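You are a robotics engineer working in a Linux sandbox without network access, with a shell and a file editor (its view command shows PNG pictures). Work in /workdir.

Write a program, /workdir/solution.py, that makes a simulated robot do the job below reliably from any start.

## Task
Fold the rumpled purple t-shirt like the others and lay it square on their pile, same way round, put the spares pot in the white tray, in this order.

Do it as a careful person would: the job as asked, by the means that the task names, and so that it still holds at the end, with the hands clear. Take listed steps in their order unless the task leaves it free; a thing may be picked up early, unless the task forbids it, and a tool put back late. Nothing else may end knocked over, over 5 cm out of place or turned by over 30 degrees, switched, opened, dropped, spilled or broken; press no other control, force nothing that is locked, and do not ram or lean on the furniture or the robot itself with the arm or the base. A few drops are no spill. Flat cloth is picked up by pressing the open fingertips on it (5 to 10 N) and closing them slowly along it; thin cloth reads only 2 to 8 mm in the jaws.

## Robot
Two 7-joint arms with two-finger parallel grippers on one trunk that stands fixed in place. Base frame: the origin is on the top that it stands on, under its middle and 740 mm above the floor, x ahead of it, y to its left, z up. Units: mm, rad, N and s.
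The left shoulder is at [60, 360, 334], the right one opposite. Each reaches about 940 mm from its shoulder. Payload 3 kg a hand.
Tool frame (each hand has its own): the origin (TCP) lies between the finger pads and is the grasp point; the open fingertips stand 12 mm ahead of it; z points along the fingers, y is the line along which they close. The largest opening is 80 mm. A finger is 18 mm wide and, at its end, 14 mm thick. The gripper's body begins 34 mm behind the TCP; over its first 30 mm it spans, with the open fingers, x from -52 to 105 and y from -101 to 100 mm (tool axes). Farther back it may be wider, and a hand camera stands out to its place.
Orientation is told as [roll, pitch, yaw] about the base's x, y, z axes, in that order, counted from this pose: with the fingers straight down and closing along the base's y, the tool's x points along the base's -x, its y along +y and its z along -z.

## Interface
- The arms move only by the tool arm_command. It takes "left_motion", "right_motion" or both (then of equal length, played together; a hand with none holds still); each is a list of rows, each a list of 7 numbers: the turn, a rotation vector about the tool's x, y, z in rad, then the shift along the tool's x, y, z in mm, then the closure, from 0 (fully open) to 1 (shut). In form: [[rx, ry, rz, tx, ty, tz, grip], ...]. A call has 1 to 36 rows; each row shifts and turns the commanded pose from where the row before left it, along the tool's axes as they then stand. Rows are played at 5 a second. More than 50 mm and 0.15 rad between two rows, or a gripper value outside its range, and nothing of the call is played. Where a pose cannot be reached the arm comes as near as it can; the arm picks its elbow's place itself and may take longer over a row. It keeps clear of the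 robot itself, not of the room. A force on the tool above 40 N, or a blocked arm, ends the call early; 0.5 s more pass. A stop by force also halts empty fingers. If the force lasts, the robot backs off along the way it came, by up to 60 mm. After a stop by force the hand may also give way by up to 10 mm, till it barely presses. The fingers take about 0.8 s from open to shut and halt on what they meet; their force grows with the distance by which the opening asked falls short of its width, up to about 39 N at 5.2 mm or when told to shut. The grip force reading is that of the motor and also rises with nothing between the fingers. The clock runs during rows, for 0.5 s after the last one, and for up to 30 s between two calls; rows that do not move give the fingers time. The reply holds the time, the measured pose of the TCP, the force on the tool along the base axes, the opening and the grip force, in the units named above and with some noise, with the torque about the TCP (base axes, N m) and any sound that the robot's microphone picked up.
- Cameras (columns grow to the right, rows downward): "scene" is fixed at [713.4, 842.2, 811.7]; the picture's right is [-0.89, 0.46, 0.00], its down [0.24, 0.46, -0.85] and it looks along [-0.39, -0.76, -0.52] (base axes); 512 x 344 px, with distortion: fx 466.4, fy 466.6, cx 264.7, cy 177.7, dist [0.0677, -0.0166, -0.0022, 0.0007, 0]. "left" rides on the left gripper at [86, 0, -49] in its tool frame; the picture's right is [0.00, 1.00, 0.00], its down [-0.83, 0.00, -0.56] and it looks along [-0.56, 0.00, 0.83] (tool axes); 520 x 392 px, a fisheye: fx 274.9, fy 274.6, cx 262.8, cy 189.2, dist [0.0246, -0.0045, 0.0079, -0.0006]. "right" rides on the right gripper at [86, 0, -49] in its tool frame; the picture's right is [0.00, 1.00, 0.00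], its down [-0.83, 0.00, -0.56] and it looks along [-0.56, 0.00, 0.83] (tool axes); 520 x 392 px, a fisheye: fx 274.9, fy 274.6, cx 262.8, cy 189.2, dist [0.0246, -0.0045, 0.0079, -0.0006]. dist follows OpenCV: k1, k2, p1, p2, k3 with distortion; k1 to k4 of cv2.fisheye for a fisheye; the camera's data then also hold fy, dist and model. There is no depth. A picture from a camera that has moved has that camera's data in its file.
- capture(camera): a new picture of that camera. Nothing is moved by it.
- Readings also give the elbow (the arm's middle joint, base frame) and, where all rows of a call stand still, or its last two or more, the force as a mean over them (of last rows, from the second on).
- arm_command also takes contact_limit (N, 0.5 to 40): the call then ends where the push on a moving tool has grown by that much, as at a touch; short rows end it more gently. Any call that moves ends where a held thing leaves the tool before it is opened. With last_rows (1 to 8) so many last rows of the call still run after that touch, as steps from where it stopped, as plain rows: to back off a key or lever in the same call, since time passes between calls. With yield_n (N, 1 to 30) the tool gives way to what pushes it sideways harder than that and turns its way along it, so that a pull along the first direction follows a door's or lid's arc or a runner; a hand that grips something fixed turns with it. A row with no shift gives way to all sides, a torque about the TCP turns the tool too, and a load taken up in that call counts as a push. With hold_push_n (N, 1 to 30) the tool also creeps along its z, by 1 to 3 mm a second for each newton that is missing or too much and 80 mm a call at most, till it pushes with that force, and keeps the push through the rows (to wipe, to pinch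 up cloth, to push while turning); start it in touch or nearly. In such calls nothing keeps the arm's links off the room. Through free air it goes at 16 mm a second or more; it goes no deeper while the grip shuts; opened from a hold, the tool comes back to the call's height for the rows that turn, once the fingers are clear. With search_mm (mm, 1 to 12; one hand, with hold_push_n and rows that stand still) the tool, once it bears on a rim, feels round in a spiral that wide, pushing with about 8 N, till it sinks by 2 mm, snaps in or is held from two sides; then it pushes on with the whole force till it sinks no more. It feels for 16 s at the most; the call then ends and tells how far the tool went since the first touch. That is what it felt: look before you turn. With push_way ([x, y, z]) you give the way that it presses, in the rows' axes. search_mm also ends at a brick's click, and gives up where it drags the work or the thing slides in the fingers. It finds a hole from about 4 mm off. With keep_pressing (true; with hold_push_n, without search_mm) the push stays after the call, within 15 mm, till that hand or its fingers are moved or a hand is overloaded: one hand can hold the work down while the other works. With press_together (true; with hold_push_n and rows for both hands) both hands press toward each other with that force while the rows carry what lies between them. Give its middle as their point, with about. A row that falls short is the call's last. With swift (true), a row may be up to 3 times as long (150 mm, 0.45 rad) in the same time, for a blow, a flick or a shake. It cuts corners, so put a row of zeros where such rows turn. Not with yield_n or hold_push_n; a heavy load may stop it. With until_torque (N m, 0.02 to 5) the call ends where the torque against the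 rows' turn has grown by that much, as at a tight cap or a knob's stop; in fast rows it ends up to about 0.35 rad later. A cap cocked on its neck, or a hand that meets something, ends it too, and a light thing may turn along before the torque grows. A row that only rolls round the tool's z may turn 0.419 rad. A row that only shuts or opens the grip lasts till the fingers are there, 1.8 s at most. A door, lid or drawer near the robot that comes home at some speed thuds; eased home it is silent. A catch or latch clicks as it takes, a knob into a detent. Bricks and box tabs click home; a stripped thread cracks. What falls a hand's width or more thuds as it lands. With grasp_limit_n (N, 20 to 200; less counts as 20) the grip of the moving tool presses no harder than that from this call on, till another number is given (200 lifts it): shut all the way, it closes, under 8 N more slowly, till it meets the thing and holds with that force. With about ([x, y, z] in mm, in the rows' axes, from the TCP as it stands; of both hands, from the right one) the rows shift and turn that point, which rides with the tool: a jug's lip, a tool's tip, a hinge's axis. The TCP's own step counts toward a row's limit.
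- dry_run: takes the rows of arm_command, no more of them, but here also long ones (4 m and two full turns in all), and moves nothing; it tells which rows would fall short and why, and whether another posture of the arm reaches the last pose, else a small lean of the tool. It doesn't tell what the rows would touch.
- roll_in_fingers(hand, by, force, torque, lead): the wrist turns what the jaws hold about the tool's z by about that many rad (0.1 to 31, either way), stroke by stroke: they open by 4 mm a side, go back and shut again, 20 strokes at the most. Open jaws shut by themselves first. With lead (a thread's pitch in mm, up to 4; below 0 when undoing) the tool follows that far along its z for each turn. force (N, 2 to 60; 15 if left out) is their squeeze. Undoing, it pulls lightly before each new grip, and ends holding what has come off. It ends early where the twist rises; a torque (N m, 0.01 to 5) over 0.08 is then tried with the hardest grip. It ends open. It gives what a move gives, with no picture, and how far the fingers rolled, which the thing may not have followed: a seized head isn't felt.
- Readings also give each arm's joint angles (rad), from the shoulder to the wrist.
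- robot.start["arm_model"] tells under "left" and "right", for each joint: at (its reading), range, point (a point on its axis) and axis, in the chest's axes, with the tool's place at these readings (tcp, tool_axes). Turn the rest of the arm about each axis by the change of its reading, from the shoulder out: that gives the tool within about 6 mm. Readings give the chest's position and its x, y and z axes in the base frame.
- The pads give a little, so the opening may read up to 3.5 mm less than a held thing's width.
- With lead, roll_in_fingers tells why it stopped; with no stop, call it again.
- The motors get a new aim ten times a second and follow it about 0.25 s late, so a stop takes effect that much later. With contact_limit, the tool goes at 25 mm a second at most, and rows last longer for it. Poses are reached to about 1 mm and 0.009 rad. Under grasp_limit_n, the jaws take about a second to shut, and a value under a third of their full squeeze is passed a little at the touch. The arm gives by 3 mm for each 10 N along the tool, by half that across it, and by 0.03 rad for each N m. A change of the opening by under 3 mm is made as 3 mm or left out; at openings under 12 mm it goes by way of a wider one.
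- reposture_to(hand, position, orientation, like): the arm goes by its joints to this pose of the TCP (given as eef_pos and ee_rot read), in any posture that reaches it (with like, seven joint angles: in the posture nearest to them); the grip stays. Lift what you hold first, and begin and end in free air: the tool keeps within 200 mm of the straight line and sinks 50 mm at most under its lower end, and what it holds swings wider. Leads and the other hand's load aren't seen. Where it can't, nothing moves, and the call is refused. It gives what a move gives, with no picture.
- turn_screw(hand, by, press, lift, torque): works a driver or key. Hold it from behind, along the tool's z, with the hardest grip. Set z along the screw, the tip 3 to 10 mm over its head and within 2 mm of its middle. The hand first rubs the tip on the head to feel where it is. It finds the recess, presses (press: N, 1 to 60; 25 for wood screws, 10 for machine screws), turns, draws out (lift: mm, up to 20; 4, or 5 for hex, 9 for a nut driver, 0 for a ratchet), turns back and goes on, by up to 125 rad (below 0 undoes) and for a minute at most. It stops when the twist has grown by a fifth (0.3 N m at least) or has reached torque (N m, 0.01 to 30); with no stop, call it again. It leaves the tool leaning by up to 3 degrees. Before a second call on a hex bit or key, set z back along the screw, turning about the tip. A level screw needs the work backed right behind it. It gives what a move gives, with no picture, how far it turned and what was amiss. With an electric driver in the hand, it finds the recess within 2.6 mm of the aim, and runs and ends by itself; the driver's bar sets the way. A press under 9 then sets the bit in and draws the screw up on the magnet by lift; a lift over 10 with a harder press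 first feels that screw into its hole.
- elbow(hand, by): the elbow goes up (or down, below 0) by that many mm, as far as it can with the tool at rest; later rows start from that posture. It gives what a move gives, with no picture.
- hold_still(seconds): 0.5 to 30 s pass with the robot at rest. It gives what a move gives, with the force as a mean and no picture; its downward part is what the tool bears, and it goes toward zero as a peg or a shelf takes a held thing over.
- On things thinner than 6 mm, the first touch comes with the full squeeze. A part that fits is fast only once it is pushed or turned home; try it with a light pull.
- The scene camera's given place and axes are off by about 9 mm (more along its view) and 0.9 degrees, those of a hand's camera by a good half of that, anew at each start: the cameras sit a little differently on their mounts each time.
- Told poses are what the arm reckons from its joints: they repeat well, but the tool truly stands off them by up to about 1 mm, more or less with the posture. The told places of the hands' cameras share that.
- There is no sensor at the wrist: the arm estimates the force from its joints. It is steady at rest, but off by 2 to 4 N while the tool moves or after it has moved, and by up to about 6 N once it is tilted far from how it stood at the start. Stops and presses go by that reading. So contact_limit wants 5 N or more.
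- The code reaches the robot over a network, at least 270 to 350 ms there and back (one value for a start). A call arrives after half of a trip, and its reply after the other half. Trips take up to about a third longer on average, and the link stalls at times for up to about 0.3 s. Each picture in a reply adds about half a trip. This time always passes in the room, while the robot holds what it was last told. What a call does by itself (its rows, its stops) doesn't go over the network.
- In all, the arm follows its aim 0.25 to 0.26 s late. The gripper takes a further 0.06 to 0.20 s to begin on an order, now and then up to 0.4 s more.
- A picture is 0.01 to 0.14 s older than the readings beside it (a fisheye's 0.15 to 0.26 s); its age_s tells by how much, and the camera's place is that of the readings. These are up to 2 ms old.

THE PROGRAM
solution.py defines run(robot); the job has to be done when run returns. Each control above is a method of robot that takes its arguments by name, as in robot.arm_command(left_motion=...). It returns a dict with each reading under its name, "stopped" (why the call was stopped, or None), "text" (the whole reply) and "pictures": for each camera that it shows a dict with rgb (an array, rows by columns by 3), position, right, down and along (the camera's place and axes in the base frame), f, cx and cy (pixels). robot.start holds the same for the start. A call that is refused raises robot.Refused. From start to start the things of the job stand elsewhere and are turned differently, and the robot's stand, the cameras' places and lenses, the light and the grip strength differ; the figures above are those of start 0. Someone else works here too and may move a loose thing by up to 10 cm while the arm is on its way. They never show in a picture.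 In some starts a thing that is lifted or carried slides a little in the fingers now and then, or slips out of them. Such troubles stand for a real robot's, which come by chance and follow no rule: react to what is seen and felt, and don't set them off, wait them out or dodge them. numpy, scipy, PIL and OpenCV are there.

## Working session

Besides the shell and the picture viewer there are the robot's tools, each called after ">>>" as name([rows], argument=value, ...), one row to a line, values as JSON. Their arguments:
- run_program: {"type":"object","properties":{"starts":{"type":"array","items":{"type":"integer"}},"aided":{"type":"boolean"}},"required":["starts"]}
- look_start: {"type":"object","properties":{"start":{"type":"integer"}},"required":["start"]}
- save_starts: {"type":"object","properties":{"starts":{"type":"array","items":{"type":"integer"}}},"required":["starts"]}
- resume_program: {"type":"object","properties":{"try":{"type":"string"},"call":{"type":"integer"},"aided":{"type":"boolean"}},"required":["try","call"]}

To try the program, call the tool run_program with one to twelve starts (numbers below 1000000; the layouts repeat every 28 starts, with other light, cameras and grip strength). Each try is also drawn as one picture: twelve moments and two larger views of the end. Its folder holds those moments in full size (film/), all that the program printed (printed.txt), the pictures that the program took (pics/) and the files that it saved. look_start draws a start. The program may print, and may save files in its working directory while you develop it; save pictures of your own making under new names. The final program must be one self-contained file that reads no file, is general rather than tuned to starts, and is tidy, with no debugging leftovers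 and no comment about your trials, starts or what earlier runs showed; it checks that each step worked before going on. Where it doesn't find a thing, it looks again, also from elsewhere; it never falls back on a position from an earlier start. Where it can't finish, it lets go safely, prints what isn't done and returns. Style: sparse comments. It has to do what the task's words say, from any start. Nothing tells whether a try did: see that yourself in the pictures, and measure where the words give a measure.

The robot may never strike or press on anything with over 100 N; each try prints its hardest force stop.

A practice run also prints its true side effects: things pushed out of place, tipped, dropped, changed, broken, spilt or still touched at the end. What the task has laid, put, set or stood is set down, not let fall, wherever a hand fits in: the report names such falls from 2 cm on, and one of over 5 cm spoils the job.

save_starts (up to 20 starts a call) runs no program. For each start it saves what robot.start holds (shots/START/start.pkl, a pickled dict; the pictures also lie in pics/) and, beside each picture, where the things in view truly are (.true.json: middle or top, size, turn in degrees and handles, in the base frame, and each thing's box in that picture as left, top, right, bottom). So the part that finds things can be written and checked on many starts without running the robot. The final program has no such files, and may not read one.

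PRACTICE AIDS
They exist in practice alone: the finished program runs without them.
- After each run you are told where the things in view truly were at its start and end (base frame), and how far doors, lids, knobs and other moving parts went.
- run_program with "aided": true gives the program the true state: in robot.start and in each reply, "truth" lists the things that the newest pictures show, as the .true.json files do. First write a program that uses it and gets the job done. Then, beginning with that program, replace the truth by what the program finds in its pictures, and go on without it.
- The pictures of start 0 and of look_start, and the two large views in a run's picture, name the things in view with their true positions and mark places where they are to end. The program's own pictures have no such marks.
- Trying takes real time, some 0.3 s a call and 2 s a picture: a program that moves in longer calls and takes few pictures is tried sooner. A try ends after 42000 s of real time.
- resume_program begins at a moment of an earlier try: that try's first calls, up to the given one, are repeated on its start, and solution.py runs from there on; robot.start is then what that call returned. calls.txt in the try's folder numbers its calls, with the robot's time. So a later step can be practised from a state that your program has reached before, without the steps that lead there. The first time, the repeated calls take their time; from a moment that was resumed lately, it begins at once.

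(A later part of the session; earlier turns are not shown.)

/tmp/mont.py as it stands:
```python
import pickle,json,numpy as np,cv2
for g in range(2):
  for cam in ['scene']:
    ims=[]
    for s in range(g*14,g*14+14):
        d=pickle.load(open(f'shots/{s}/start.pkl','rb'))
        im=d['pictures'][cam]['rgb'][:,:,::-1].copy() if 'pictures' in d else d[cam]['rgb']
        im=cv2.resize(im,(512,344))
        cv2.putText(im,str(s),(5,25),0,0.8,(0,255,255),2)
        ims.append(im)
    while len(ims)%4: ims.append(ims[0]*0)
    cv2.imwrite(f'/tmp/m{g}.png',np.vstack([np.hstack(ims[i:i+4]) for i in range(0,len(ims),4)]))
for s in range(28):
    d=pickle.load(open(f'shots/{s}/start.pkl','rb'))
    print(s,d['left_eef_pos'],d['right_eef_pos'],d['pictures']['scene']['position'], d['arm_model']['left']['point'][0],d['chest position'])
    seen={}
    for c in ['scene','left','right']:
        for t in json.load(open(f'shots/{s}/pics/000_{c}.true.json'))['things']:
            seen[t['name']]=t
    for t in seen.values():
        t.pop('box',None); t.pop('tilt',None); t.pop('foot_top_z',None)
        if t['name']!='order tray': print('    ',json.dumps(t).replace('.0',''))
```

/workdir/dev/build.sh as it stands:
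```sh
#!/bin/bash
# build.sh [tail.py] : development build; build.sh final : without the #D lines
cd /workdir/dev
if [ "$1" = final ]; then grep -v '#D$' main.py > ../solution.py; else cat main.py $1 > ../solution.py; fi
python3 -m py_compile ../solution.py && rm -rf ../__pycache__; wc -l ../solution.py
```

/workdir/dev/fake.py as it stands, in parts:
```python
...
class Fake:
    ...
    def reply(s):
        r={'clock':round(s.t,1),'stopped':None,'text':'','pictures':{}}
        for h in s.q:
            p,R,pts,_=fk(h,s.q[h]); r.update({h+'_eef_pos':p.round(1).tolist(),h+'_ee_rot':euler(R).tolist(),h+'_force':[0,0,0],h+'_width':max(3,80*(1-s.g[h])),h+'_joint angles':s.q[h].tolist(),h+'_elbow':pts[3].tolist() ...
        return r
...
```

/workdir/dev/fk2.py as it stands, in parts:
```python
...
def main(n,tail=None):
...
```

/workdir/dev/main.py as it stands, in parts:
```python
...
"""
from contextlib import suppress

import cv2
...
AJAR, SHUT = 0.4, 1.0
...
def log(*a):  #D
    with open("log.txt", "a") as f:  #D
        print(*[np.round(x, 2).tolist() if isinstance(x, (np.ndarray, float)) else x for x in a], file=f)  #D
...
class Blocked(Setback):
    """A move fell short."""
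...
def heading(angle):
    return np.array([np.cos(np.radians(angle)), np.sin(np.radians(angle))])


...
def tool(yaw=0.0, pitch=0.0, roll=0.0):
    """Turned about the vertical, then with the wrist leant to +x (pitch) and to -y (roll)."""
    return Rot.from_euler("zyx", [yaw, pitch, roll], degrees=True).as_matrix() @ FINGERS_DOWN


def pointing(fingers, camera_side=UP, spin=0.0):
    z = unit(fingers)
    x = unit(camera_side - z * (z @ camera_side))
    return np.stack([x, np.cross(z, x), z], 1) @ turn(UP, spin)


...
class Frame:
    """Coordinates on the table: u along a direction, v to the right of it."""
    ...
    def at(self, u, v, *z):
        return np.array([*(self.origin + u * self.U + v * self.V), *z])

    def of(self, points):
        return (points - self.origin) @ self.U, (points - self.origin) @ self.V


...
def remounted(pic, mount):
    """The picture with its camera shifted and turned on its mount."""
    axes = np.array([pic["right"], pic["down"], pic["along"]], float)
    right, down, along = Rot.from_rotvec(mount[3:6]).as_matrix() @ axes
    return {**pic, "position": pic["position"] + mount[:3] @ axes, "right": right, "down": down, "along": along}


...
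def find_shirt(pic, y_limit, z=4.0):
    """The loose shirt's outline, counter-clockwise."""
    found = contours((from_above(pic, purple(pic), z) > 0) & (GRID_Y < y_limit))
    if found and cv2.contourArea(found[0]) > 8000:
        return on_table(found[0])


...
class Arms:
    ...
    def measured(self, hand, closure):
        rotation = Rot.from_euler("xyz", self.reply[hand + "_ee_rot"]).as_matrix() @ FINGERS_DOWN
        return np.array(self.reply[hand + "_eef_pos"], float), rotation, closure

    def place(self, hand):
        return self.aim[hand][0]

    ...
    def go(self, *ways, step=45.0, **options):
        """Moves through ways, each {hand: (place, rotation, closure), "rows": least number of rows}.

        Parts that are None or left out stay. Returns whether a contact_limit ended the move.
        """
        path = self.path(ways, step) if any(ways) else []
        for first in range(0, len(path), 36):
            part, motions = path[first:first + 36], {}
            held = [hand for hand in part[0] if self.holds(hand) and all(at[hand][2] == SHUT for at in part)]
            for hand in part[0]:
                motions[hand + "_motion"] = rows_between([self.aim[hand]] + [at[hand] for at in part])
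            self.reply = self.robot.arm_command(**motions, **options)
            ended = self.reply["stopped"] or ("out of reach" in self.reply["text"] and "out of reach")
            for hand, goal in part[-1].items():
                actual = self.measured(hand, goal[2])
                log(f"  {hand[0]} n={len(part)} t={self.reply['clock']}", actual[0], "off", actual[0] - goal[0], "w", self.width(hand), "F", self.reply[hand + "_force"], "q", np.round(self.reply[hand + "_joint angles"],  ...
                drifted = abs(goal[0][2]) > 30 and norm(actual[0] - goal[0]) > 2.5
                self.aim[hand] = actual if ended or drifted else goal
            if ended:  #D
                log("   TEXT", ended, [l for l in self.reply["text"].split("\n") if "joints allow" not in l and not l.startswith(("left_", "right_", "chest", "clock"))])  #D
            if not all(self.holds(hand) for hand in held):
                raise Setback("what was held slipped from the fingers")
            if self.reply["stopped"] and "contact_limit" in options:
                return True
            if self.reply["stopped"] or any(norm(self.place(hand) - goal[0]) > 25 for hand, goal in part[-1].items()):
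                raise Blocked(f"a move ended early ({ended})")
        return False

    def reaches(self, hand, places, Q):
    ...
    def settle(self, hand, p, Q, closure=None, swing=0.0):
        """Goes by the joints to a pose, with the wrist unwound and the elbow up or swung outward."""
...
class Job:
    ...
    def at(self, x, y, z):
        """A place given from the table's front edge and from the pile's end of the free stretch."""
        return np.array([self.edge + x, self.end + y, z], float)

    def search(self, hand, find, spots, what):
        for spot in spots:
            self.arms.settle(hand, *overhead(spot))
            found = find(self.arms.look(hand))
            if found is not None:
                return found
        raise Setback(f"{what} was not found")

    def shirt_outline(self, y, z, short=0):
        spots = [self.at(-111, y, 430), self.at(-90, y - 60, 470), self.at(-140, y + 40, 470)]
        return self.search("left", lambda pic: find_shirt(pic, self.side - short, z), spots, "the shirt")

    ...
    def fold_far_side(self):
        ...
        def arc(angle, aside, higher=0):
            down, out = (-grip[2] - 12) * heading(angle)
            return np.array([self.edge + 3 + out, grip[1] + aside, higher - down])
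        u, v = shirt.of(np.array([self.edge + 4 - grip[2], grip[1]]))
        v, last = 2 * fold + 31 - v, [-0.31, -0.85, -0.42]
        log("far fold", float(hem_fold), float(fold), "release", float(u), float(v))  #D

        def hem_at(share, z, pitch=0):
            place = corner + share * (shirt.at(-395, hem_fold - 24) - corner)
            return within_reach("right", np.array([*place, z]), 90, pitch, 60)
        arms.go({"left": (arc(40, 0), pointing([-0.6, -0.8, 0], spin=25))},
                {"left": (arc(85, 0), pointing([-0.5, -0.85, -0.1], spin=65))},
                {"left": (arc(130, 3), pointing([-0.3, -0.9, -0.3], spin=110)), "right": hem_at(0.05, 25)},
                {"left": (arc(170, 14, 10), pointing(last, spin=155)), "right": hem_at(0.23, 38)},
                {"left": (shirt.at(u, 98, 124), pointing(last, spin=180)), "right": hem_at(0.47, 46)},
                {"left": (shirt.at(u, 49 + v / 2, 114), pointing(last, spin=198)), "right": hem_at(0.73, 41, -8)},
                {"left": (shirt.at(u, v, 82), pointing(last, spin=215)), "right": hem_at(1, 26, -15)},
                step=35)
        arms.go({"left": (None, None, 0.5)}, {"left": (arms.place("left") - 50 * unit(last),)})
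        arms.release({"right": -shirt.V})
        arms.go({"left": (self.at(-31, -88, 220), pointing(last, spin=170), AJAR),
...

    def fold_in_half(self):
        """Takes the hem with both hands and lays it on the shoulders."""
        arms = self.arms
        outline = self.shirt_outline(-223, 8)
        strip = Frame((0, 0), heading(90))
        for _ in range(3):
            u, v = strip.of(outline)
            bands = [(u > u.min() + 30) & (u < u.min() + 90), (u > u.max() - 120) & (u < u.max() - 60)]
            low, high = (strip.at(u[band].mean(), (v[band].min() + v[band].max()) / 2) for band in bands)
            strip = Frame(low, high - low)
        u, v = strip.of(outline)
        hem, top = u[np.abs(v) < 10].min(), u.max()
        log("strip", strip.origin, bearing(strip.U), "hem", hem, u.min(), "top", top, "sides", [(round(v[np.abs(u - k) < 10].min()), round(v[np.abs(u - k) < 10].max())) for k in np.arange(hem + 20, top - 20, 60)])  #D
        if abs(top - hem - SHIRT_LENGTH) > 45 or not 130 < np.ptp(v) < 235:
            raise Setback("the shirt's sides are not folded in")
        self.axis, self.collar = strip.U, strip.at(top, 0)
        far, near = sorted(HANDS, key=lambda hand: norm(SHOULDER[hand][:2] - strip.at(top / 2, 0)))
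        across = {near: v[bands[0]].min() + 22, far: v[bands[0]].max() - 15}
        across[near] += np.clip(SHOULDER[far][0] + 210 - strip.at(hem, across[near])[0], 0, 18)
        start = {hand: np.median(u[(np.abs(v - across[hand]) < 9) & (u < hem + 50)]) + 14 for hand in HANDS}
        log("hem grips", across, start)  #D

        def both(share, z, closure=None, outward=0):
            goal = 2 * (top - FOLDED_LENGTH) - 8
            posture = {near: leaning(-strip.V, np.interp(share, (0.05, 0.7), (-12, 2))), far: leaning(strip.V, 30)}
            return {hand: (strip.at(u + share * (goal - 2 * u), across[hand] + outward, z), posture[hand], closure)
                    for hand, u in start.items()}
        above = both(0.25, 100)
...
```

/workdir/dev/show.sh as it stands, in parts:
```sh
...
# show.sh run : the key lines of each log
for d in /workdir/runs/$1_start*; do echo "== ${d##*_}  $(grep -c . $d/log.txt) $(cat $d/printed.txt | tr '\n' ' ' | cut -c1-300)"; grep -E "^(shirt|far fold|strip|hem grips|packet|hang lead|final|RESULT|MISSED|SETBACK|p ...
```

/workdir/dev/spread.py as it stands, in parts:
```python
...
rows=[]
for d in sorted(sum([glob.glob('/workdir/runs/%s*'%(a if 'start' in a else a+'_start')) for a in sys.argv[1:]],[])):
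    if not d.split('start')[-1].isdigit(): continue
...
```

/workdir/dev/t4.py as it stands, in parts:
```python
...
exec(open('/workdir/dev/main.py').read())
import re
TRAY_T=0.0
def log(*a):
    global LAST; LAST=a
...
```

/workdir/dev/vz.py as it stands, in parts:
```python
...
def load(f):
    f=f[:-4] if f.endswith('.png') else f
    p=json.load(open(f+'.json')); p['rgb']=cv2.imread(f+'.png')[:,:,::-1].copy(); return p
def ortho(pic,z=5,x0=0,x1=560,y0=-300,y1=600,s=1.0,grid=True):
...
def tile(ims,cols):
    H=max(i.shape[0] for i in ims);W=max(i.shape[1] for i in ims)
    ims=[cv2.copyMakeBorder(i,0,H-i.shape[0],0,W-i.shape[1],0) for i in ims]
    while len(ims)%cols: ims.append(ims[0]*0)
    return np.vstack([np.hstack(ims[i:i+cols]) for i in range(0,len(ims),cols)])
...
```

View /tmp/m.png

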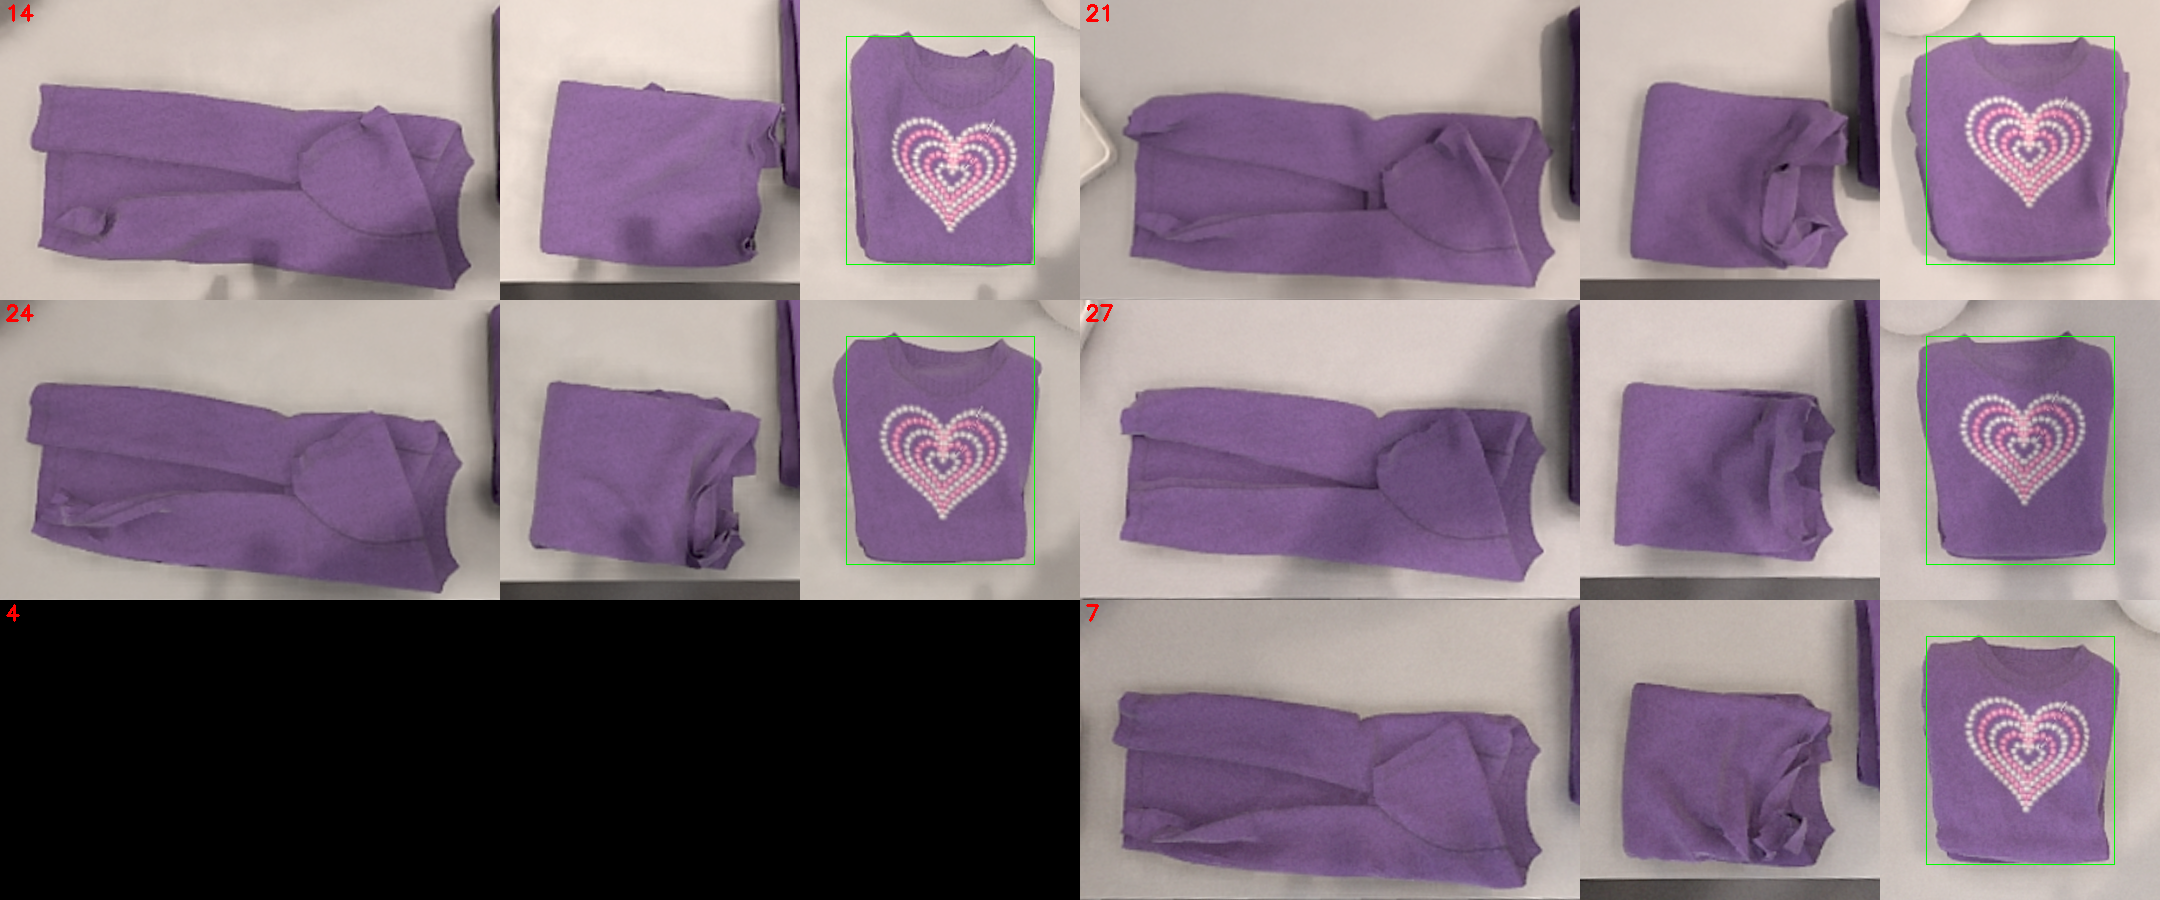

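```bash
cd /workdir/dev; cp main.py main_041.py; cat mktail.py; cat top.py | head -40; cat mont.py | head -30; grep -n "" ../runs/041_start21/calls.txt | sed -n 38,60p; grep -n -A14 "STEP fold_far_side" ../runs/041_start21/log.txt | cut -c1-200
```

```text
"""mktail.py run_start 'code' : a tail that rebuilds the Job from a try's log and runs code."""
import sys,re
t=open('/workdir/runs/%s/log.txt'%sys.argv[1]).read()
g=re.search(r"survey edge (\S+) pile (\[.*?\]) (\[.*?\]) side (\S+) end (\S+) pot .* mount (.*)",t).groups()
heart=re.findall(r"   pile (\[.*?\])",t)[0]; ax=re.search(r"strip (\[.*?\]) (\S+) hem \S+ \S+ top (\S+)",t)
open('/workdir/dev/tail.py','w').write(f'''

def run(robot):
    job = Job(robot); arms = job.arms
    job.edge, job.pile, job.side, job.end, job.heart = {g[0]}, Frame({g[1]}, {g[2]}), {g[3]}, {g[4]}, np.array({heart})
    arms.mount = {{h: np.array(m) for h, m in {g[5]}.items()}}
    {"job.axis = heading(%s); job.collar = Frame(%s, job.axis).at(%s, 0)"%(ax[2],ax[1],ax[3]) if ax else "pass"}
    for h in HANDS:
        w = arms.width(h); arms.aim[h] = (*arms.aim[h][:2], SHUT if w < 12 else 1 - w / 80)
    log("survey edge", job.edge, "pile", job.pile.origin, job.pile.U, "side", job.side, "end", job.end, "pot", None, "mount", {g[5]})
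    def peek(*cams):
        for c in cams:
            r = robot.capture(camera=c)
        log("   PEEK", [(t.get("own_corners"), t.get("neck"), t.get("corners"), t.get("top_z")) for t in r.get("truth") or [] if t["name"] == "purple t-shirt"])
    job.peek = peek
    try:
{chr(10).join("        "+l for l in sys.argv[2].split(chr(10)))}
    except Exception:
        import traceback
        log(traceback.format_exc()[-900:])
''')
"""top.py try... : the last left picture over the pile, from above at two px a mm, with the pile's outline."""
import sys,glob,re,types,json,numpy as np,cv2
sys.path.insert(0,'/workdir/dev'); import vz
M=types.ModuleType('m'); exec(open('/workdir/dev/main.py').read(),M.__dict__); M.log=lambda *a:None
ims=[]
for d in [x for a in sys.argv[1:] for x in sorted(glob.glob('/workdir/runs/'+(a if 'start' in a else a+'_start*')))]:
    t=open(d+'/log.txt').read(); m=np.array(eval(re.search(r"mount (.*)",t)[1])['left']); py=185 if float(re.search(r"side (\S+)",t)[1])<200 else 485
    p=vz.load(sorted(glob.glob(d+'/pics/*_left.png'))[-1]); p={k:(np.array(v) if isinstance(v,list) else v) for k,v in p.items()}
    im=vz.ortho(M.remounted(p,m),56,135,415,py-130,py+130,1.5,grid=False); im=np.clip((im/255.)**0.7*255,0,255).astype(np.uint8)
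    s=im.shape[1]/260; cv2.rectangle(im,(int((130-94)*s),int((275-114-135)*s)),(int((130+94)*s),int((275+114-135)*s)),(0,255,0),1)
    cv2.putText(im,d.split('/')[-1],(5,16),0,0.55,(0,0,255),2); ims.append(im)
cv2.imwrite('/tmp/m.png',vz.tile(ims,min(4,len(ims))))
#!/usr/bin/env python3
import sys,glob,cv2,numpy as np,os
# usage: mont.py out cols scale files...
out,cols,sc=sys.argv[1],int(sys.argv[2]),float(sys.argv[3])
ims=[]
for f in sys.argv[4:]:
    im=cv2.imread(f)
    im=cv2.resize(im,None,fx=sc,fy=sc,interpolation=cv2.INTER_CUBIC if sc>1 else cv2.INTER_AREA)
    cv2.putText(im,os.path.basename(f)[:-4],(4,16),0,0.55,(0,255,255),2)
    ims.append(im)
H=max(i.shape[0] for i in ims);W=max(i.shape[1] for i in ims)
ims=[cv2.copyMakeBorder(i,0,H-i.shape[0],0,W-i.shape[1],0) for i in ims]
while len(ims)%cols: ims.append(ims[0]*0)
cv2.imwrite(out,np.vstack([np.hstack(ims[i:i+cols]) for i in range(0,len(ims),cols)]))
38:38 93.9 s arm_command
39:39 95.5 s arm_command
40:40 96.9 s arm_command
41:41 98.8 s reposture_to
42:42 102.2 s reposture_to
43:43 103.5 s arm_command
44:44 103.8 s capture
45:45 108.0 s arm_command
46:46 109.6 s arm_command
47:47 110.0 s capture
48:48 113.9 s arm_command
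49:49 122.3 s arm_command
50:50 130.2 s arm_command
51:51 132.0 s arm_command
52:52 133.6 s arm_command
53:53 135.9 s arm_command
54:54 137.9 s reposture_to
55:55 142.6 s reposture_to
56:56 142.9 s capture
57:57 145.9 s reposture_to
58:58 151.1 s reposture_to
59:59 154.6 s arm_command
60:60 163.1 s arm_command
70:STEP fold_far_side
71-  l settle t=102.2 [406.2, 158.8, 341.0] q [0.4, -0.1, -0.0, 2.1, 0.2, 1.7, 0.4] dev 0.02 None
72-  l n=1 t=103.5 [406.2, 158.9, 340.8] off [0.3, -0.2, -0.49] w 48.1 F [-1.3, 2.3, -0.1] q [0.4, -0.1, -0.0, 2.1, 0.2, 1.7, 0.4]
73-   look left [([[478.0, -52.0, 3.0], [294.0, -44.0, 11.0], [424.0, 286.0, 10.0], [480.0, 263.0, -135.0]], [371.0, 366.0, 2.0], [[475.0, 348.0, -4.0], [289.0, 355.0, 19.0], [268.0, -30.0, 6.0], [478
74-shirt neck [371.85, 379.65] hem [478.0, -56.0] diag 448.4 axis 84.88 near v [-79, -88, -85, -81, -77, -81, -83]
75-  l n=16 t=108.0 [602.6, 338.0, 0.6] off [0.6, -0.57, 0.6] w 79.9 F [-3.6, 3.9, -0.8] q [-0.2, 1.1, -0.0, 1.4, 0.7, 1.6, 0.4]
76-  r n=16 t=108.0 [469.8, -40.8, 89.6] off [-0.2, 0.54, -0.4] w 39.6 F [-1.8, -0.7, 1.0] q [0.5, 0.4, 0.1, 2.3, -0.1, 0.5, -0.8]
77-  l n=4 t=109.6 [571.6, 289.1, -122.9] off [0.6, 0.53, -0.14] w 79.9 F [-3.1, 2.8, 0.1] q [-0.3, 1.3, 0.1, 1.4, 0.9, 1.5, 0.4]
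78-   look left [([[478.0, -52.0, 3.0], [294.0, -44.0, 11.0], [424.0, 286.0, 10.0], [480.0, 263.0, -135.0]], [371.0, 366.0, 2.0], [[475.0, 348.0, -4.0], [289.0, 355.0, 19.0], [268.0, -30.0, 6.0], [478
79-tip [481.0, 278.57, -127.76] [481.0, 253.95, -122.81]
80-  l n=7 t=113.9 [478.9, 252.3, -123.0] off [0.02, 0.47, -0.19] w 2.6 F [-2.8, 3.9, -1.7] q [-0.2, 1.5, 0.1, 1.3, 0.6, 1.8, 0.3]
81-  r n=10 t=122.3 [470.7, -40.7, 14.7] off [0.7, 0.64, 2.4] w 4.1 F [-1.6, 0.8, 4.6] q [0.5, 0.6, 0.1, 2.3, -0.2, 0.3, -0.8]
82-far fold 79.64 84.64 release -104.87 -37.99
83-  l n=34 t=130.2 [324.3, 278.3, 82.2] off [-0.36, -0.29, 0.2] w 2.6 F [-0.4, 2.8, 1.1] q [-1.0, 0.4, 0.7, 2.7, 0.8, 1.0, -3.5]
84-  r n=34 t=130.2 [391.6, -18.0, 25.7] off [-0.44, 0.73, -0.3] w 4.1 F [-2.1, -0.3, 1.1] q [1.2, 0.5, -0.4, 2.5, -0.5, 0.0, -0.2]
```

```bash
cd /workdir/runs; for d in 037_* 040_* 041_*; do echo -n "$d  "; grep "^shirt neck" $d/log.txt | sed 's/.*hem \(\[[^]]*\]\).*/\1/' | tr '\n' ' '; grep -B1 "^far fold" $d/log.txt | head -1 | cut -c1-110; done; cd ..; python3 dev/fin.py 040; cp /tmp/m.png /tmp/m40.png; python3 dev/fin.py 037; python3 -c "
import cv2,numpy as np
a=cv2.imread('/tmp/m40.png');b=cv2.imread('/tmp/m.png');print(a.shape,b.shape)
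W=max(a.shape[1],b.shape[1]);f=lambda i:cv2.copyMakeBorder(i,0,0,0,W-i.shape[1],0)
cv2.imwrite('/tmp/m.png',np.vstack([f(a),f(b)]))"
```

```text
037_start14  [457.0, -377.0]   r n=10 t=122.7 [452.0, -362.0, 14.5] off [0.94, 0.01, 2.2] w 2.4 F [1.4, 1.3, 7.0] q [-0.2, 0.4, 0.1, 2.7, -
037_start20  [476.0, -38.0]   r n=10 t=120.7 [469.6, -23.3, 14.5] off [0.38, 0.07, 2.2] w 3.4 F [0.2, 0.8, 4.6] q [0.6, 0.6, 0.1, 2.2, -0.
037_start23  [446.0, -62.0]   r n=10 t=115.9 [440.8, -45.6, 14.8] off [0.35, 1.26, 2.5] w 3.8 F [-2.8, -0.2, 6.9] q [0.6, 0.5, 0.1, 2.4, -
037_start24  [443.0, -380.0]    TEXT stopped in row 10 (right hand): the force on the tool passed its limit at 48 N (the readings are from 
037_start27  [449.0, -55.0]   r n=10 t=125.8 [443.0, -39.4, 15.0] off [0.27, 0.74, 2.7] w 5.4 F [-1.2, -0.1, 9.1] q [0.6, 0.5, 0.1, 2.3, -
037_start4  [444.0, -357.0]   r n=10 t=113.4 [437.9, -342.8, 15.6] off [0.44, -0.54, 3.3] w 2.4 F [0.9, -1.3, 1.3] q [-0.1, 0.4, 0.0, 2.7,
040_start14  [483.0, -373.0]   r n=10 t=120.0 [471.0, -357.7, 14.6] off [1.0, 0.52, 2.3] w 4.4 F [-0.4, -0.9, 9.1] q [-0.2, 0.4, 0.2, 2.6, 
040_start20  [477.0, -72.0]   r n=10 t=123.3 [468.2, -56.0, 14.4] off [0.2, 1.19, 2.1] w 4.4 F [-2.5, 0.1, 4.9] q [0.5, 0.5, 0.1, 2.3, -0.
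040_start23  [475.0, -61.0]   r n=10 t=115.6 [469.5, -45.5, 14.8] off [0.83, 0.67, 2.5] w 4.2 F [-2.1, 0.0, 6.0] q [0.5, 0.5, 0.1, 2.3, -0
040_start24  [479.0, -377.0]   r n=10 t=126.7 [469.6, -362.1, 14.8] off [0.6, 0.15, 2.5] w 2.7 F [-0.7, 0.9, 7.3] q [-0.2, 0.4, 0.1, 2.6, -
041_start14  [480.0, -377.0]   r n=10 t=122.0 [470.9, -362.1, 14.7] off [0.9, 0.01, 2.4] w 4.2 F [-1.0, 1.6, 8.4] q [-0.2, 0.4, 0.1, 2.6, -
041_start21  [478.0, -56.0]   r n=10 t=122.3 [470.7, -40.7, 14.7] off [0.7, 0.64, 2.4] w 4.1 F [-1.6, 0.8, 4.6] q [0.5, 0.6, 0.1, 2.3, -0.
041_start24  [479.0, -377.0]   r n=10 t=122.9 [469.8, -361.5, 14.6] off [0.8, 0.61, 2.3] w 4.0 F [-3.0, 1.9, 13.7] q [-0.2, 0.4, 0.1, 2.6, 
041_start27  [459.0, -66.0]   r n=10 t=129.2 [453.3, -51.2, 15.0] off [0.43, -0.11, 2.7] w 5.1 F [-1.2, -0.5, 6.7] q [0.5, 0.5, 0.1, 2.3, 
041_start4  [461.0, -373.0]   r n=10 t=134.0 [455.5, -358.2, 15.1] off [0.66, -0.1, 2.8] w 2.8 F [0.3, -0.7, 1.9] q [-0.1, 0.4, 0.1, 2.7, 
041_start7  [485.0, -364.0]   r n=10 t=129.5 [469.5, -349.6, 14.9] off [1.5, -0.12, 2.6] w 4.3 F [1.2, -0.7, 5.8] q [-0.1, 0.4, 0.1, 2.6, 
(600, 2160, 3) (900, 2160, 3)
```

View /tmp/m.png

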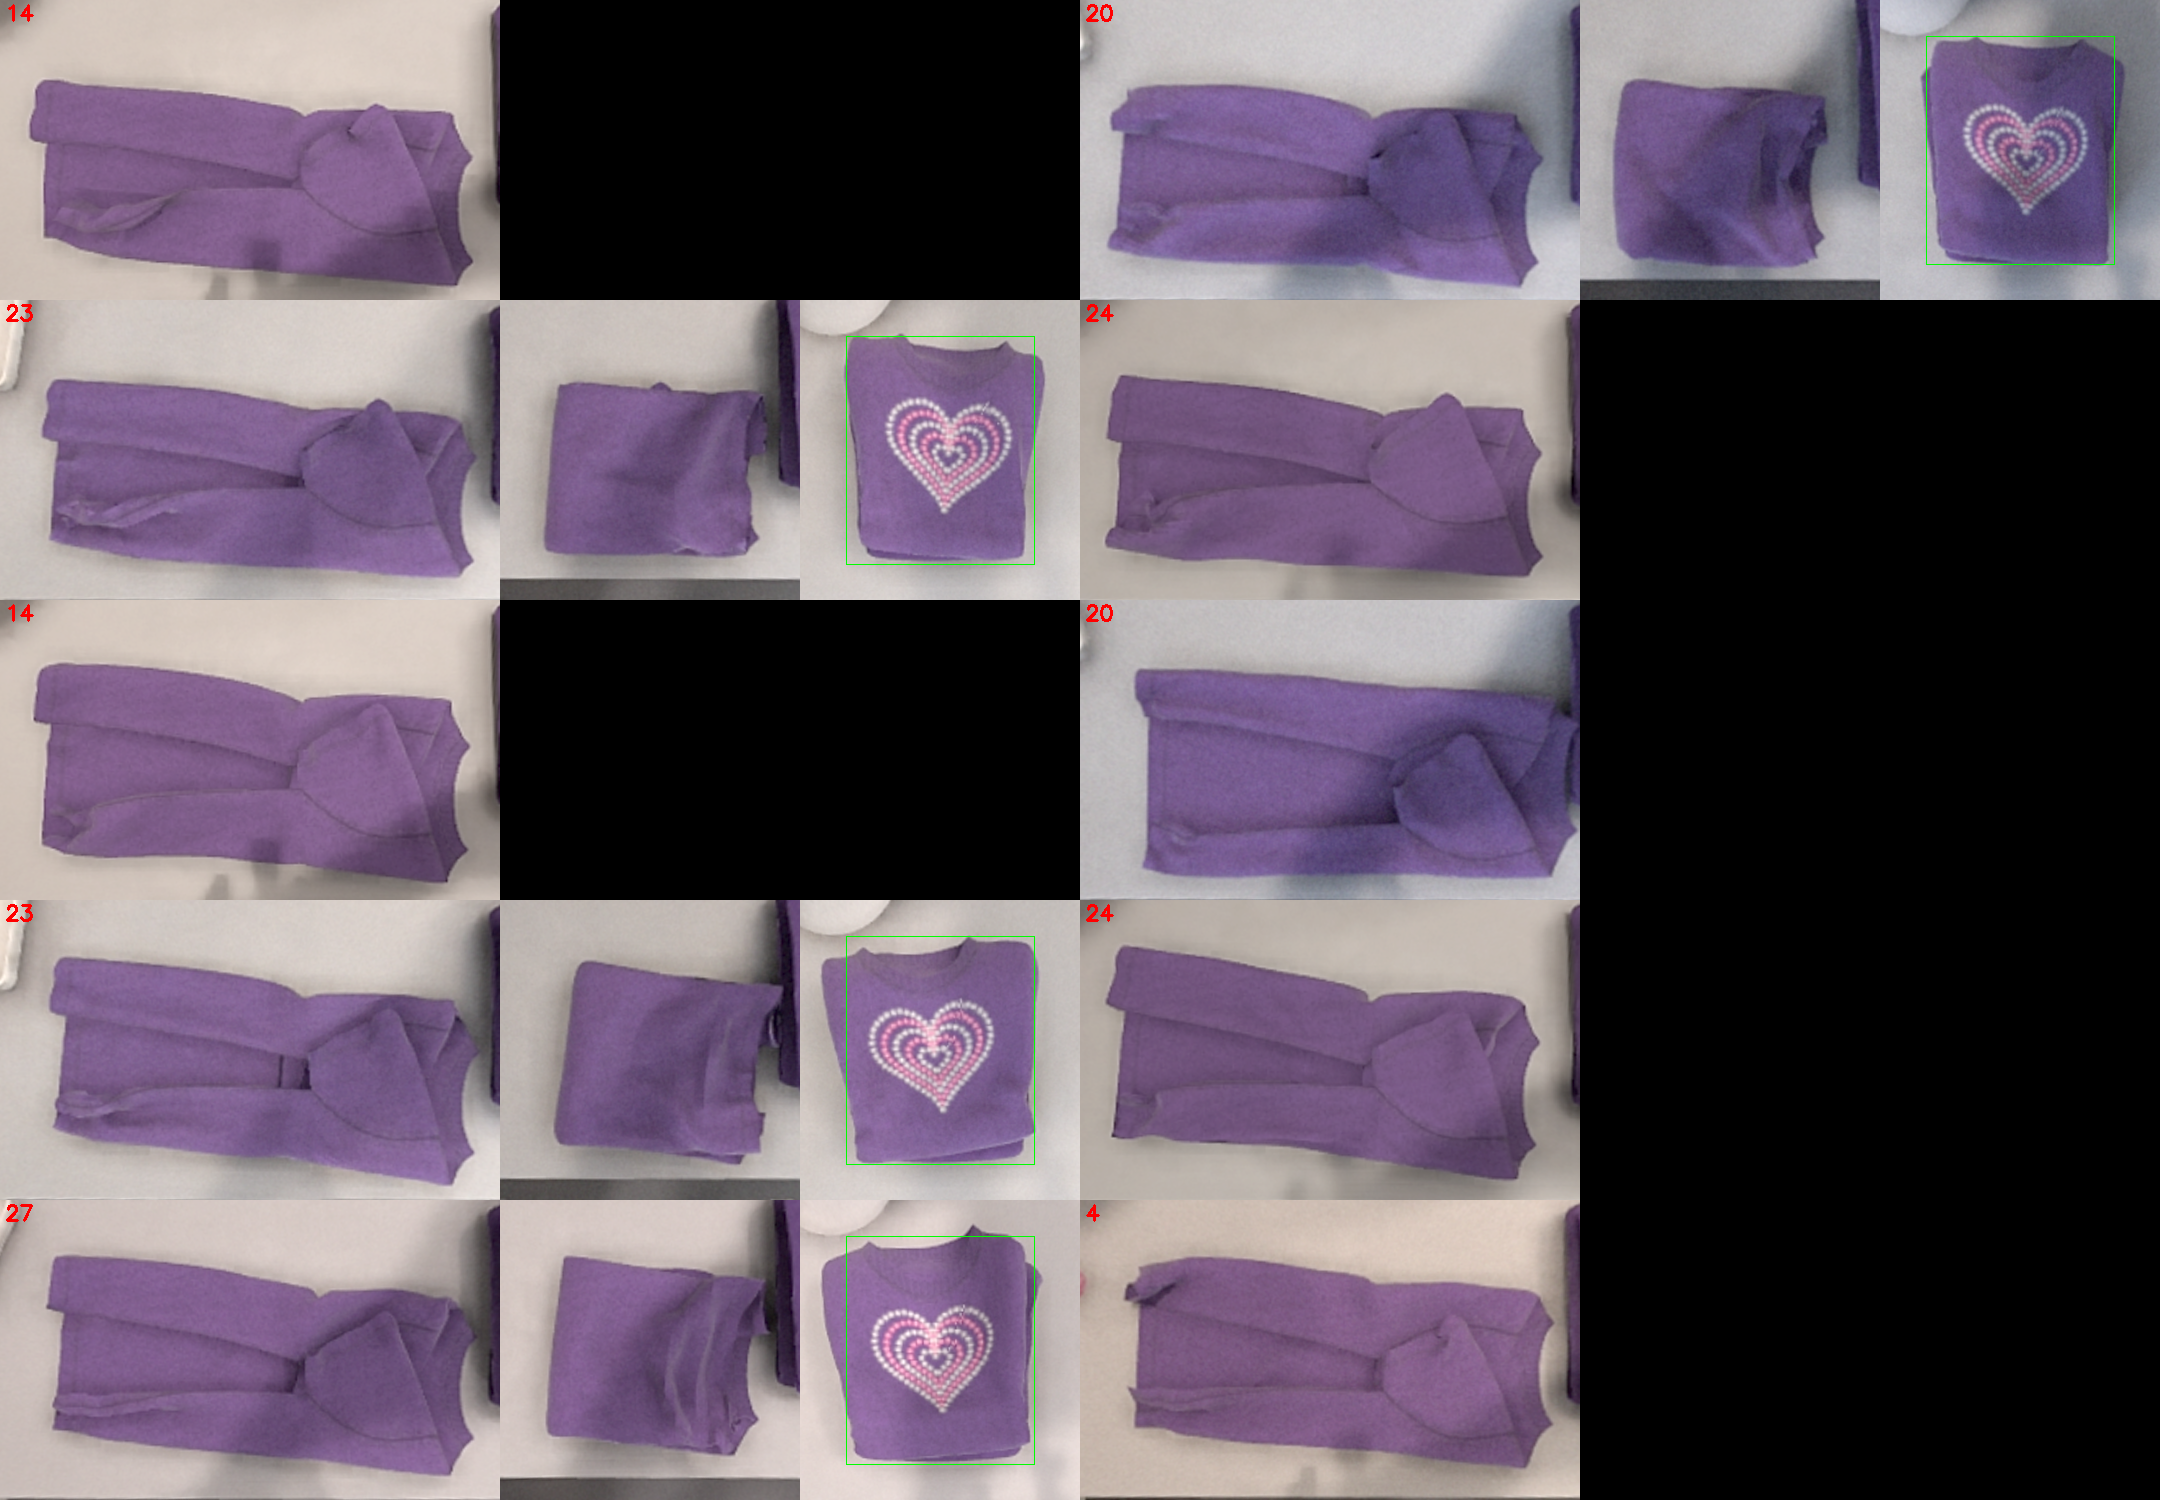

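```bash
cd /workdir/dev; python3 - <<'E'
s=open('main.py').read()
def rep(a,b):
    global s
    assert s.count(a)==1,(s.count(a),a)
    s=s.replace(a,b)
rep('from contextlib import suppress\n','import re\nfrom contextlib import suppress\n')
rep('''        path = self.path(ways, step) if any(ways) else []
        for first in range(0, len(path), 36):
            part, motions = path[first:first + 36], {}
''','''        path, jolts = self.path(ways, step) if any(ways) else [], 0
        while path:
            part, path, motions = path[:36], path[36:], {}
''')
rep('''            if self.reply["stopped"] or any(norm(self.place(hand) - goal[0]) > 25 for hand, goal in part[-1].items()):
                raise Blocked(f"a move ended early ({ended})")
        return False
''','''            row = self.jolted_row()
            if row and jolts < 2:
                jolts += 1
                self.aim.update({hand: self.measured(hand, goal[2]) for hand, goal in part[row - 1].items()})
                path = self.path([part[row - 1]], 15) + part[row:] + path
            elif self.reply["stopped"] or any(norm(self.place(hand) - at[0]) > 25 for hand, at in part[-1].items()):
                raise Blocked(f"a move ended early ({ended})")
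        return False

    def jolted_row(self):
        """The row in which a passing jolt stopped a hand that works on the table top, if one did."""
        stop = re.search(r"row (\\d+) \\((\\w+) hand\\): the force on the tool passed", self.reply["stopped"] or "")
        if stop and 0 < self.place(stop[2])[2] < 32 and norm(self.reply[stop[2] + "_force"]) < 15:
            return int(stop[1])
''')
rep('''        arms.go({"left": (arc(40, 0), pointing([-0.6, -0.8, 0], spin=25))},
''','''        arms.go({"left": (arc(10, 0),), "right": hem_at(0, 21)},
                {"left": (arc(40, 0), pointing([-0.6, -0.8, 0], spin=25))},
''')
rep('''"right": hem_at(0.05, 25)},''','''"right": hem_at(0.05, 27)},''')
rep('''        across = {near: v[bands[0]].min() + 22, far: v[bands[0]].max() - 15}
''','''        sides = v[(u > hem + 12) & (u < hem + 40)]
        across = {near: sides.min() + 20, far: sides.max() - 15}
''')
rep('''np.median(u[(np.abs(v - across[hand]) < 9) & (u < hem + 50)]) + 14''','''u[np.abs(v - across[hand]) < 6].min() + 15''')
open('main.py','w').write(s)
E
cat > /tmp/grips.py <<'E'
import sys,glob,re,types,numpy as np,cv2
sys.path.insert(0,'/workdir/dev'); import vz
M=types.ModuleType('m'); exec(open('/workdir/dev/main.py').read(),M.__dict__); M.log=lambda *a:None
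ims=[]
for d in sorted(glob.glob('/workdir/runs/04[01]_start*')):
    t=open(d+'/log.txt').read(); m=np.array(eval(re.search(r"mount (.*)",t)[1])['left']); side=float(re.search(r"side (\S+)",t)[1])
    F=sorted(glob.glob(d+'/pics/*_left.png'))[1:]; step=None; k=0; P={}
    for l in t.split('\n'):
        if l.startswith('STEP'): step=l[5:]
        if 'look left' in l: P.setdefault(step,[]).append(F[k]); k+=1
    if 'fold_in_half' not in P: continue
    p=vz.load(P['fold_in_half'][0]); p={k:(np.array(v) if isinstance(v,list) else v) for k,v in p.items()}; p=M.remounted(p,m)
    o=M.find_shirt(p,side,8); g=re.search(r"strip (\[.*?\]) (\S+) hem (\S+)",t); S=M.Frame(eval(g[1]),M.heading(float(g[2]))); hem=float(g[3]); u,v=S.of(o)
    sides=v[(u>hem+12)&(u<hem+40)]; A=[sides.min()+20,sides.max()-15]; A[0]+=np.clip(270-S.at(hem,A[0])[0],0,18)
    st=[u[np.abs(v-a)<6].min()+15 for a in A]; print(d[-11:],hem,np.round(A),np.round(st),re.search("hem grips.*",t)[0].replace('np.float64','')[:140])
    c=S.at(hem,0); box=(c[0]-110,c[0]+110,c[1]-40,c[1]+100)
    im=vz.ortho(p,8,*box,2.0,grid=False); im=np.clip((im/255.)**0.6*255,0,255).astype(np.uint8)
    for a,s in zip(A,st):
        q=S.at(s,a); cv2.circle(im,(int((q[1]-box[2])*2),int((q[0]-box[0])*2)),5,(0,255,0),-1)
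    ims.append(im)
cv2.imwrite('/tmp/m.png',vz.tile(ims,5))
E
python3 /tmp/grips.py
```

```text
040_start14 -42.19 [-64.  65.] [-43. -22.] hem grips {'left': (-62.00832548685072), 'right': (69.0082992851559)} {'left': (-42.165668263974055), 'right': (-11.768165494946086)}
040_start20 -45.77 [-64.  71.] [-37. -37.] hem grips {'right': (-65.1243927600646), 'left': (72.11371512828553)} {'left': (-36.27139317721324), 'right': (-32.411942606651955)}
040_start23 -44.76 [-64.  66.] [-43. -29.] hem grips {'right': (-63.3075676468296), 'left': (70.30739291915836)} {'left': (-23.422853455655783), 'right': (-43.142617133052696)}
040_start24 -47.41 [-66.  69.] [-43. -41.] hem grips {'left': (-66.37079934568985), 'right': (74.40344528682361)} {'left': (-43.40046373002953), 'right': (-25.43551153391951)}
041_start14 -44.06 [-64.  69.] [-39. -29.] hem grips {'left': (-62.90163382909299), 'right': (69.90708542848166)} {'left': (-38.76930804251722), 'right': (-27.82975168866851)}
041_start21 -46.45 [-63.  68.] [-41. -30.] hem grips {'right': (-66.28050510760255), 'left': (73.2620228278501)} {'left': (-19.0027167827133), 'right': (-34.40664633063845)}
041_start24 -42.85 [-61.  65.] [-45. -28.] hem grips {'left': (-61.9785631531295), 'right': (69.02434495264309)} {'left': (-44.91681516495621), 'right': (-19.509410589648702)}
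041_start27 -47.8 [-57.  64.] [-43. -34.] hem grips {'right': (-60.12952377857144), 'left': (67.12938433485702)} {'left': (-34.256776351994475), 'right': (-33.67507194662151)}
/041_start7 -45.21 [-60.  62.] [-41. -29.] hem grips {'left': (-62.7888214456856), 'right': (69.78328416657148)} {'left': (-41.20847709265527), 'right': (-13.908275974120098)}
```

View /tmp/m.png

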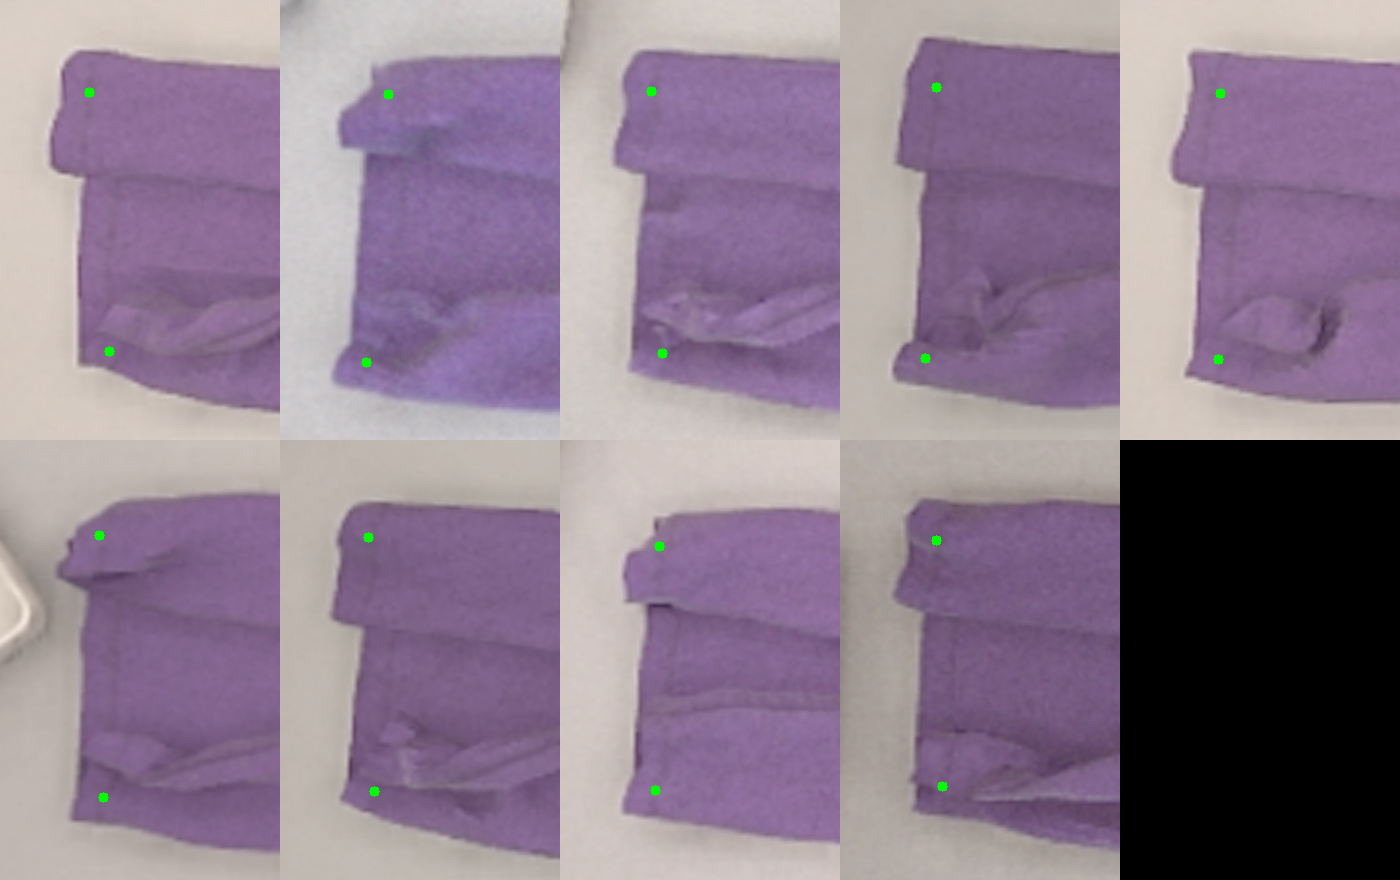

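```bash
cd /workdir/dev; sed -i 's/start = {hand: u\[np.abs(v - across\[hand\]) < 6\].min() + 15 for hand in HANDS}/start = {hand: max(u[np.abs(v - across[hand]) < 6].min() + 15, hem + 7) for hand in HANDS}/' main.py; grep -n "hem + 7" main.py
cat > var.sh <<'E'
#!/bin/bash
# var.sh run_start axis 'release code' : far-flap release variant, then a look at the strip
python3 mktail.py $1 "V = heading($2 - 90); p0 = arms.place('right').copy()
def R(along, z, pitch, c, rows=1): return {'right': (np.array([*(p0[:2] - along * V), z]), tool(90, pitch), c), 'rows': rows}
$3
last = [-0.31, -0.85, -0.42]
arms.go({'left': (job.at(-31, -88, 220), pointing(last, spin=170), AJAR), 'right': (job.at(-41, -500, 140), tool(70, 10))})
arms.settle('right', job.at(-21, -660, 220), tool(20, 10))
log('STEP fold_in_half'); job.shirt_outline(-223, 8)" && ./build.sh tail.py
E
chmod +x var.sh; ./var.sh 041_start21 84.88 "arms.go(R(2, 23, -5, None), R(2, 22, 0, 0.8, 2), R(42, 22, 5, 0.8, 5), R(50, 60, 5, 0.5))"
```

```text
826:        start = {hand: max(u[np.abs(v - across[hand]) < 6].min() + 15, hem + 7) for hand in HANDS}
1069 ../solution.py
```

>>> resume_program(try="041_start21", call=51, aided=true)

```text
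start 21: the program ran to its end; ended at 145 s after 5 calls; force stops 0; side effects: none; picture: runs/042_start21/film.png
truly, at the start (base frame, mm): purple t-shirt middle [277.0, 157.0, 22.0], its own corners (two of the hem, then the upper outer ends) [[322.0, 189.0, 3.0], [274.0, 150.0, 2.0], [233.0, 211.0, 1.0], [343.0, 53.0, 2.0]], the middle of its top edge [239.0, 113.0, 2.0], 22% lying open; spares pot middle [104.0, -213.0, 17.0], turned 63.0 degrees; order tray top [321.0, -135.0, 4.0], turned 125.0 degrees; white tray middle [321.0, -135.0, 11.0], turned 125.0 degrees
truly, at the end (base frame, mm): purple t-shirt middle [357.0, 178.0, 9.0], its own corners (two of the hem, then the upper outer ends) [[349.0, -23.0, 17.0], [299.0, -49.0, 9.0], [428.0, 285.0, 6.0], [300.0, 284.0, 28.0]], the middle of its top edge [370.0, 366.0, 2.0], 47% lying open; spares pot middle [104.0, -213.0, 17.0], turned 63.0 degrees; order tray top [321.0, -135.0, 4.0], turned 125.0 degrees; white tray middle [321.0, -135.0, 11.0], turned 125.0 degrees
```

```bash
cd /workdir/dev; cat > hemv.py <<'E'
"""hemv.py try... : the hem end of the strip in each try's last left picture."""
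import sys,glob,re,types,numpy as np,cv2
sys.path.insert(0,'/workdir/dev'); import vz
M=types.ModuleType('m'); exec(open('/workdir/dev/main.py').read(),M.__dict__); M.log=lambda *a:None
ims=[]
for a in sys.argv[1:]:
    d=glob.glob('/workdir/runs/%s*'%a)[0]
    t=open(d+'/log.txt').read(); m=np.array(eval(re.search(r"mount (.*)",t)[1])['left']); side=float(re.search(r"side (\S+)",t)[1])
    p=vz.load(sorted(glob.glob(d+'/pics/*_left.png'))[-1]); p={k:(np.array(v) if isinstance(v,list) else v) for k,v in p.items()}; p=M.remounted(p,m)
    im=vz.ortho(p,8,230,470,side-490,side+10,1.5,grid=False); im=np.clip((im/255.)**0.6*255,0,255).astype(np.uint8)
    cv2.putText(im,d.split('/')[-1],(5,16),0,0.55,(0,0,255),2); ims.append(im)
cv2.imwrite('/tmp/m.png',vz.tile(ims,min(2,len(ims))))
E
python3 hemv.py 042; cut -c1-150 ../runs/042_start21/log.txt | sed -n 2,4p
```

```text
  r n=10 t=135.3 [342.0, -13.5, 60.3] off [0.0, 0.04, 0.3] w 40.3 F [-0.8, -0.1, -1.1] q [0.5, 0.3, 0.3, 2.5, -0.1, 0.4, -0.6]
  l n=7 t=138.1 [442.4, 293.1, 219.9] off [0.4, -1.0, -0.1] w 48.5 F [-3.5, 3.2, -2.5] q [-1.0, 0.1, 0.7, 2.4, 0.8, 1.5, -2.4]
  r n=7 t=138.1 [431.7, -118.2, 140.2] off [-0.3, -0.3, 0.2] w 40.3 F [-2.3, 0.4, -0.4] q [0.3, 0.1, 0.3, 2.5, 0.1, 0.7, -0.8]
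```

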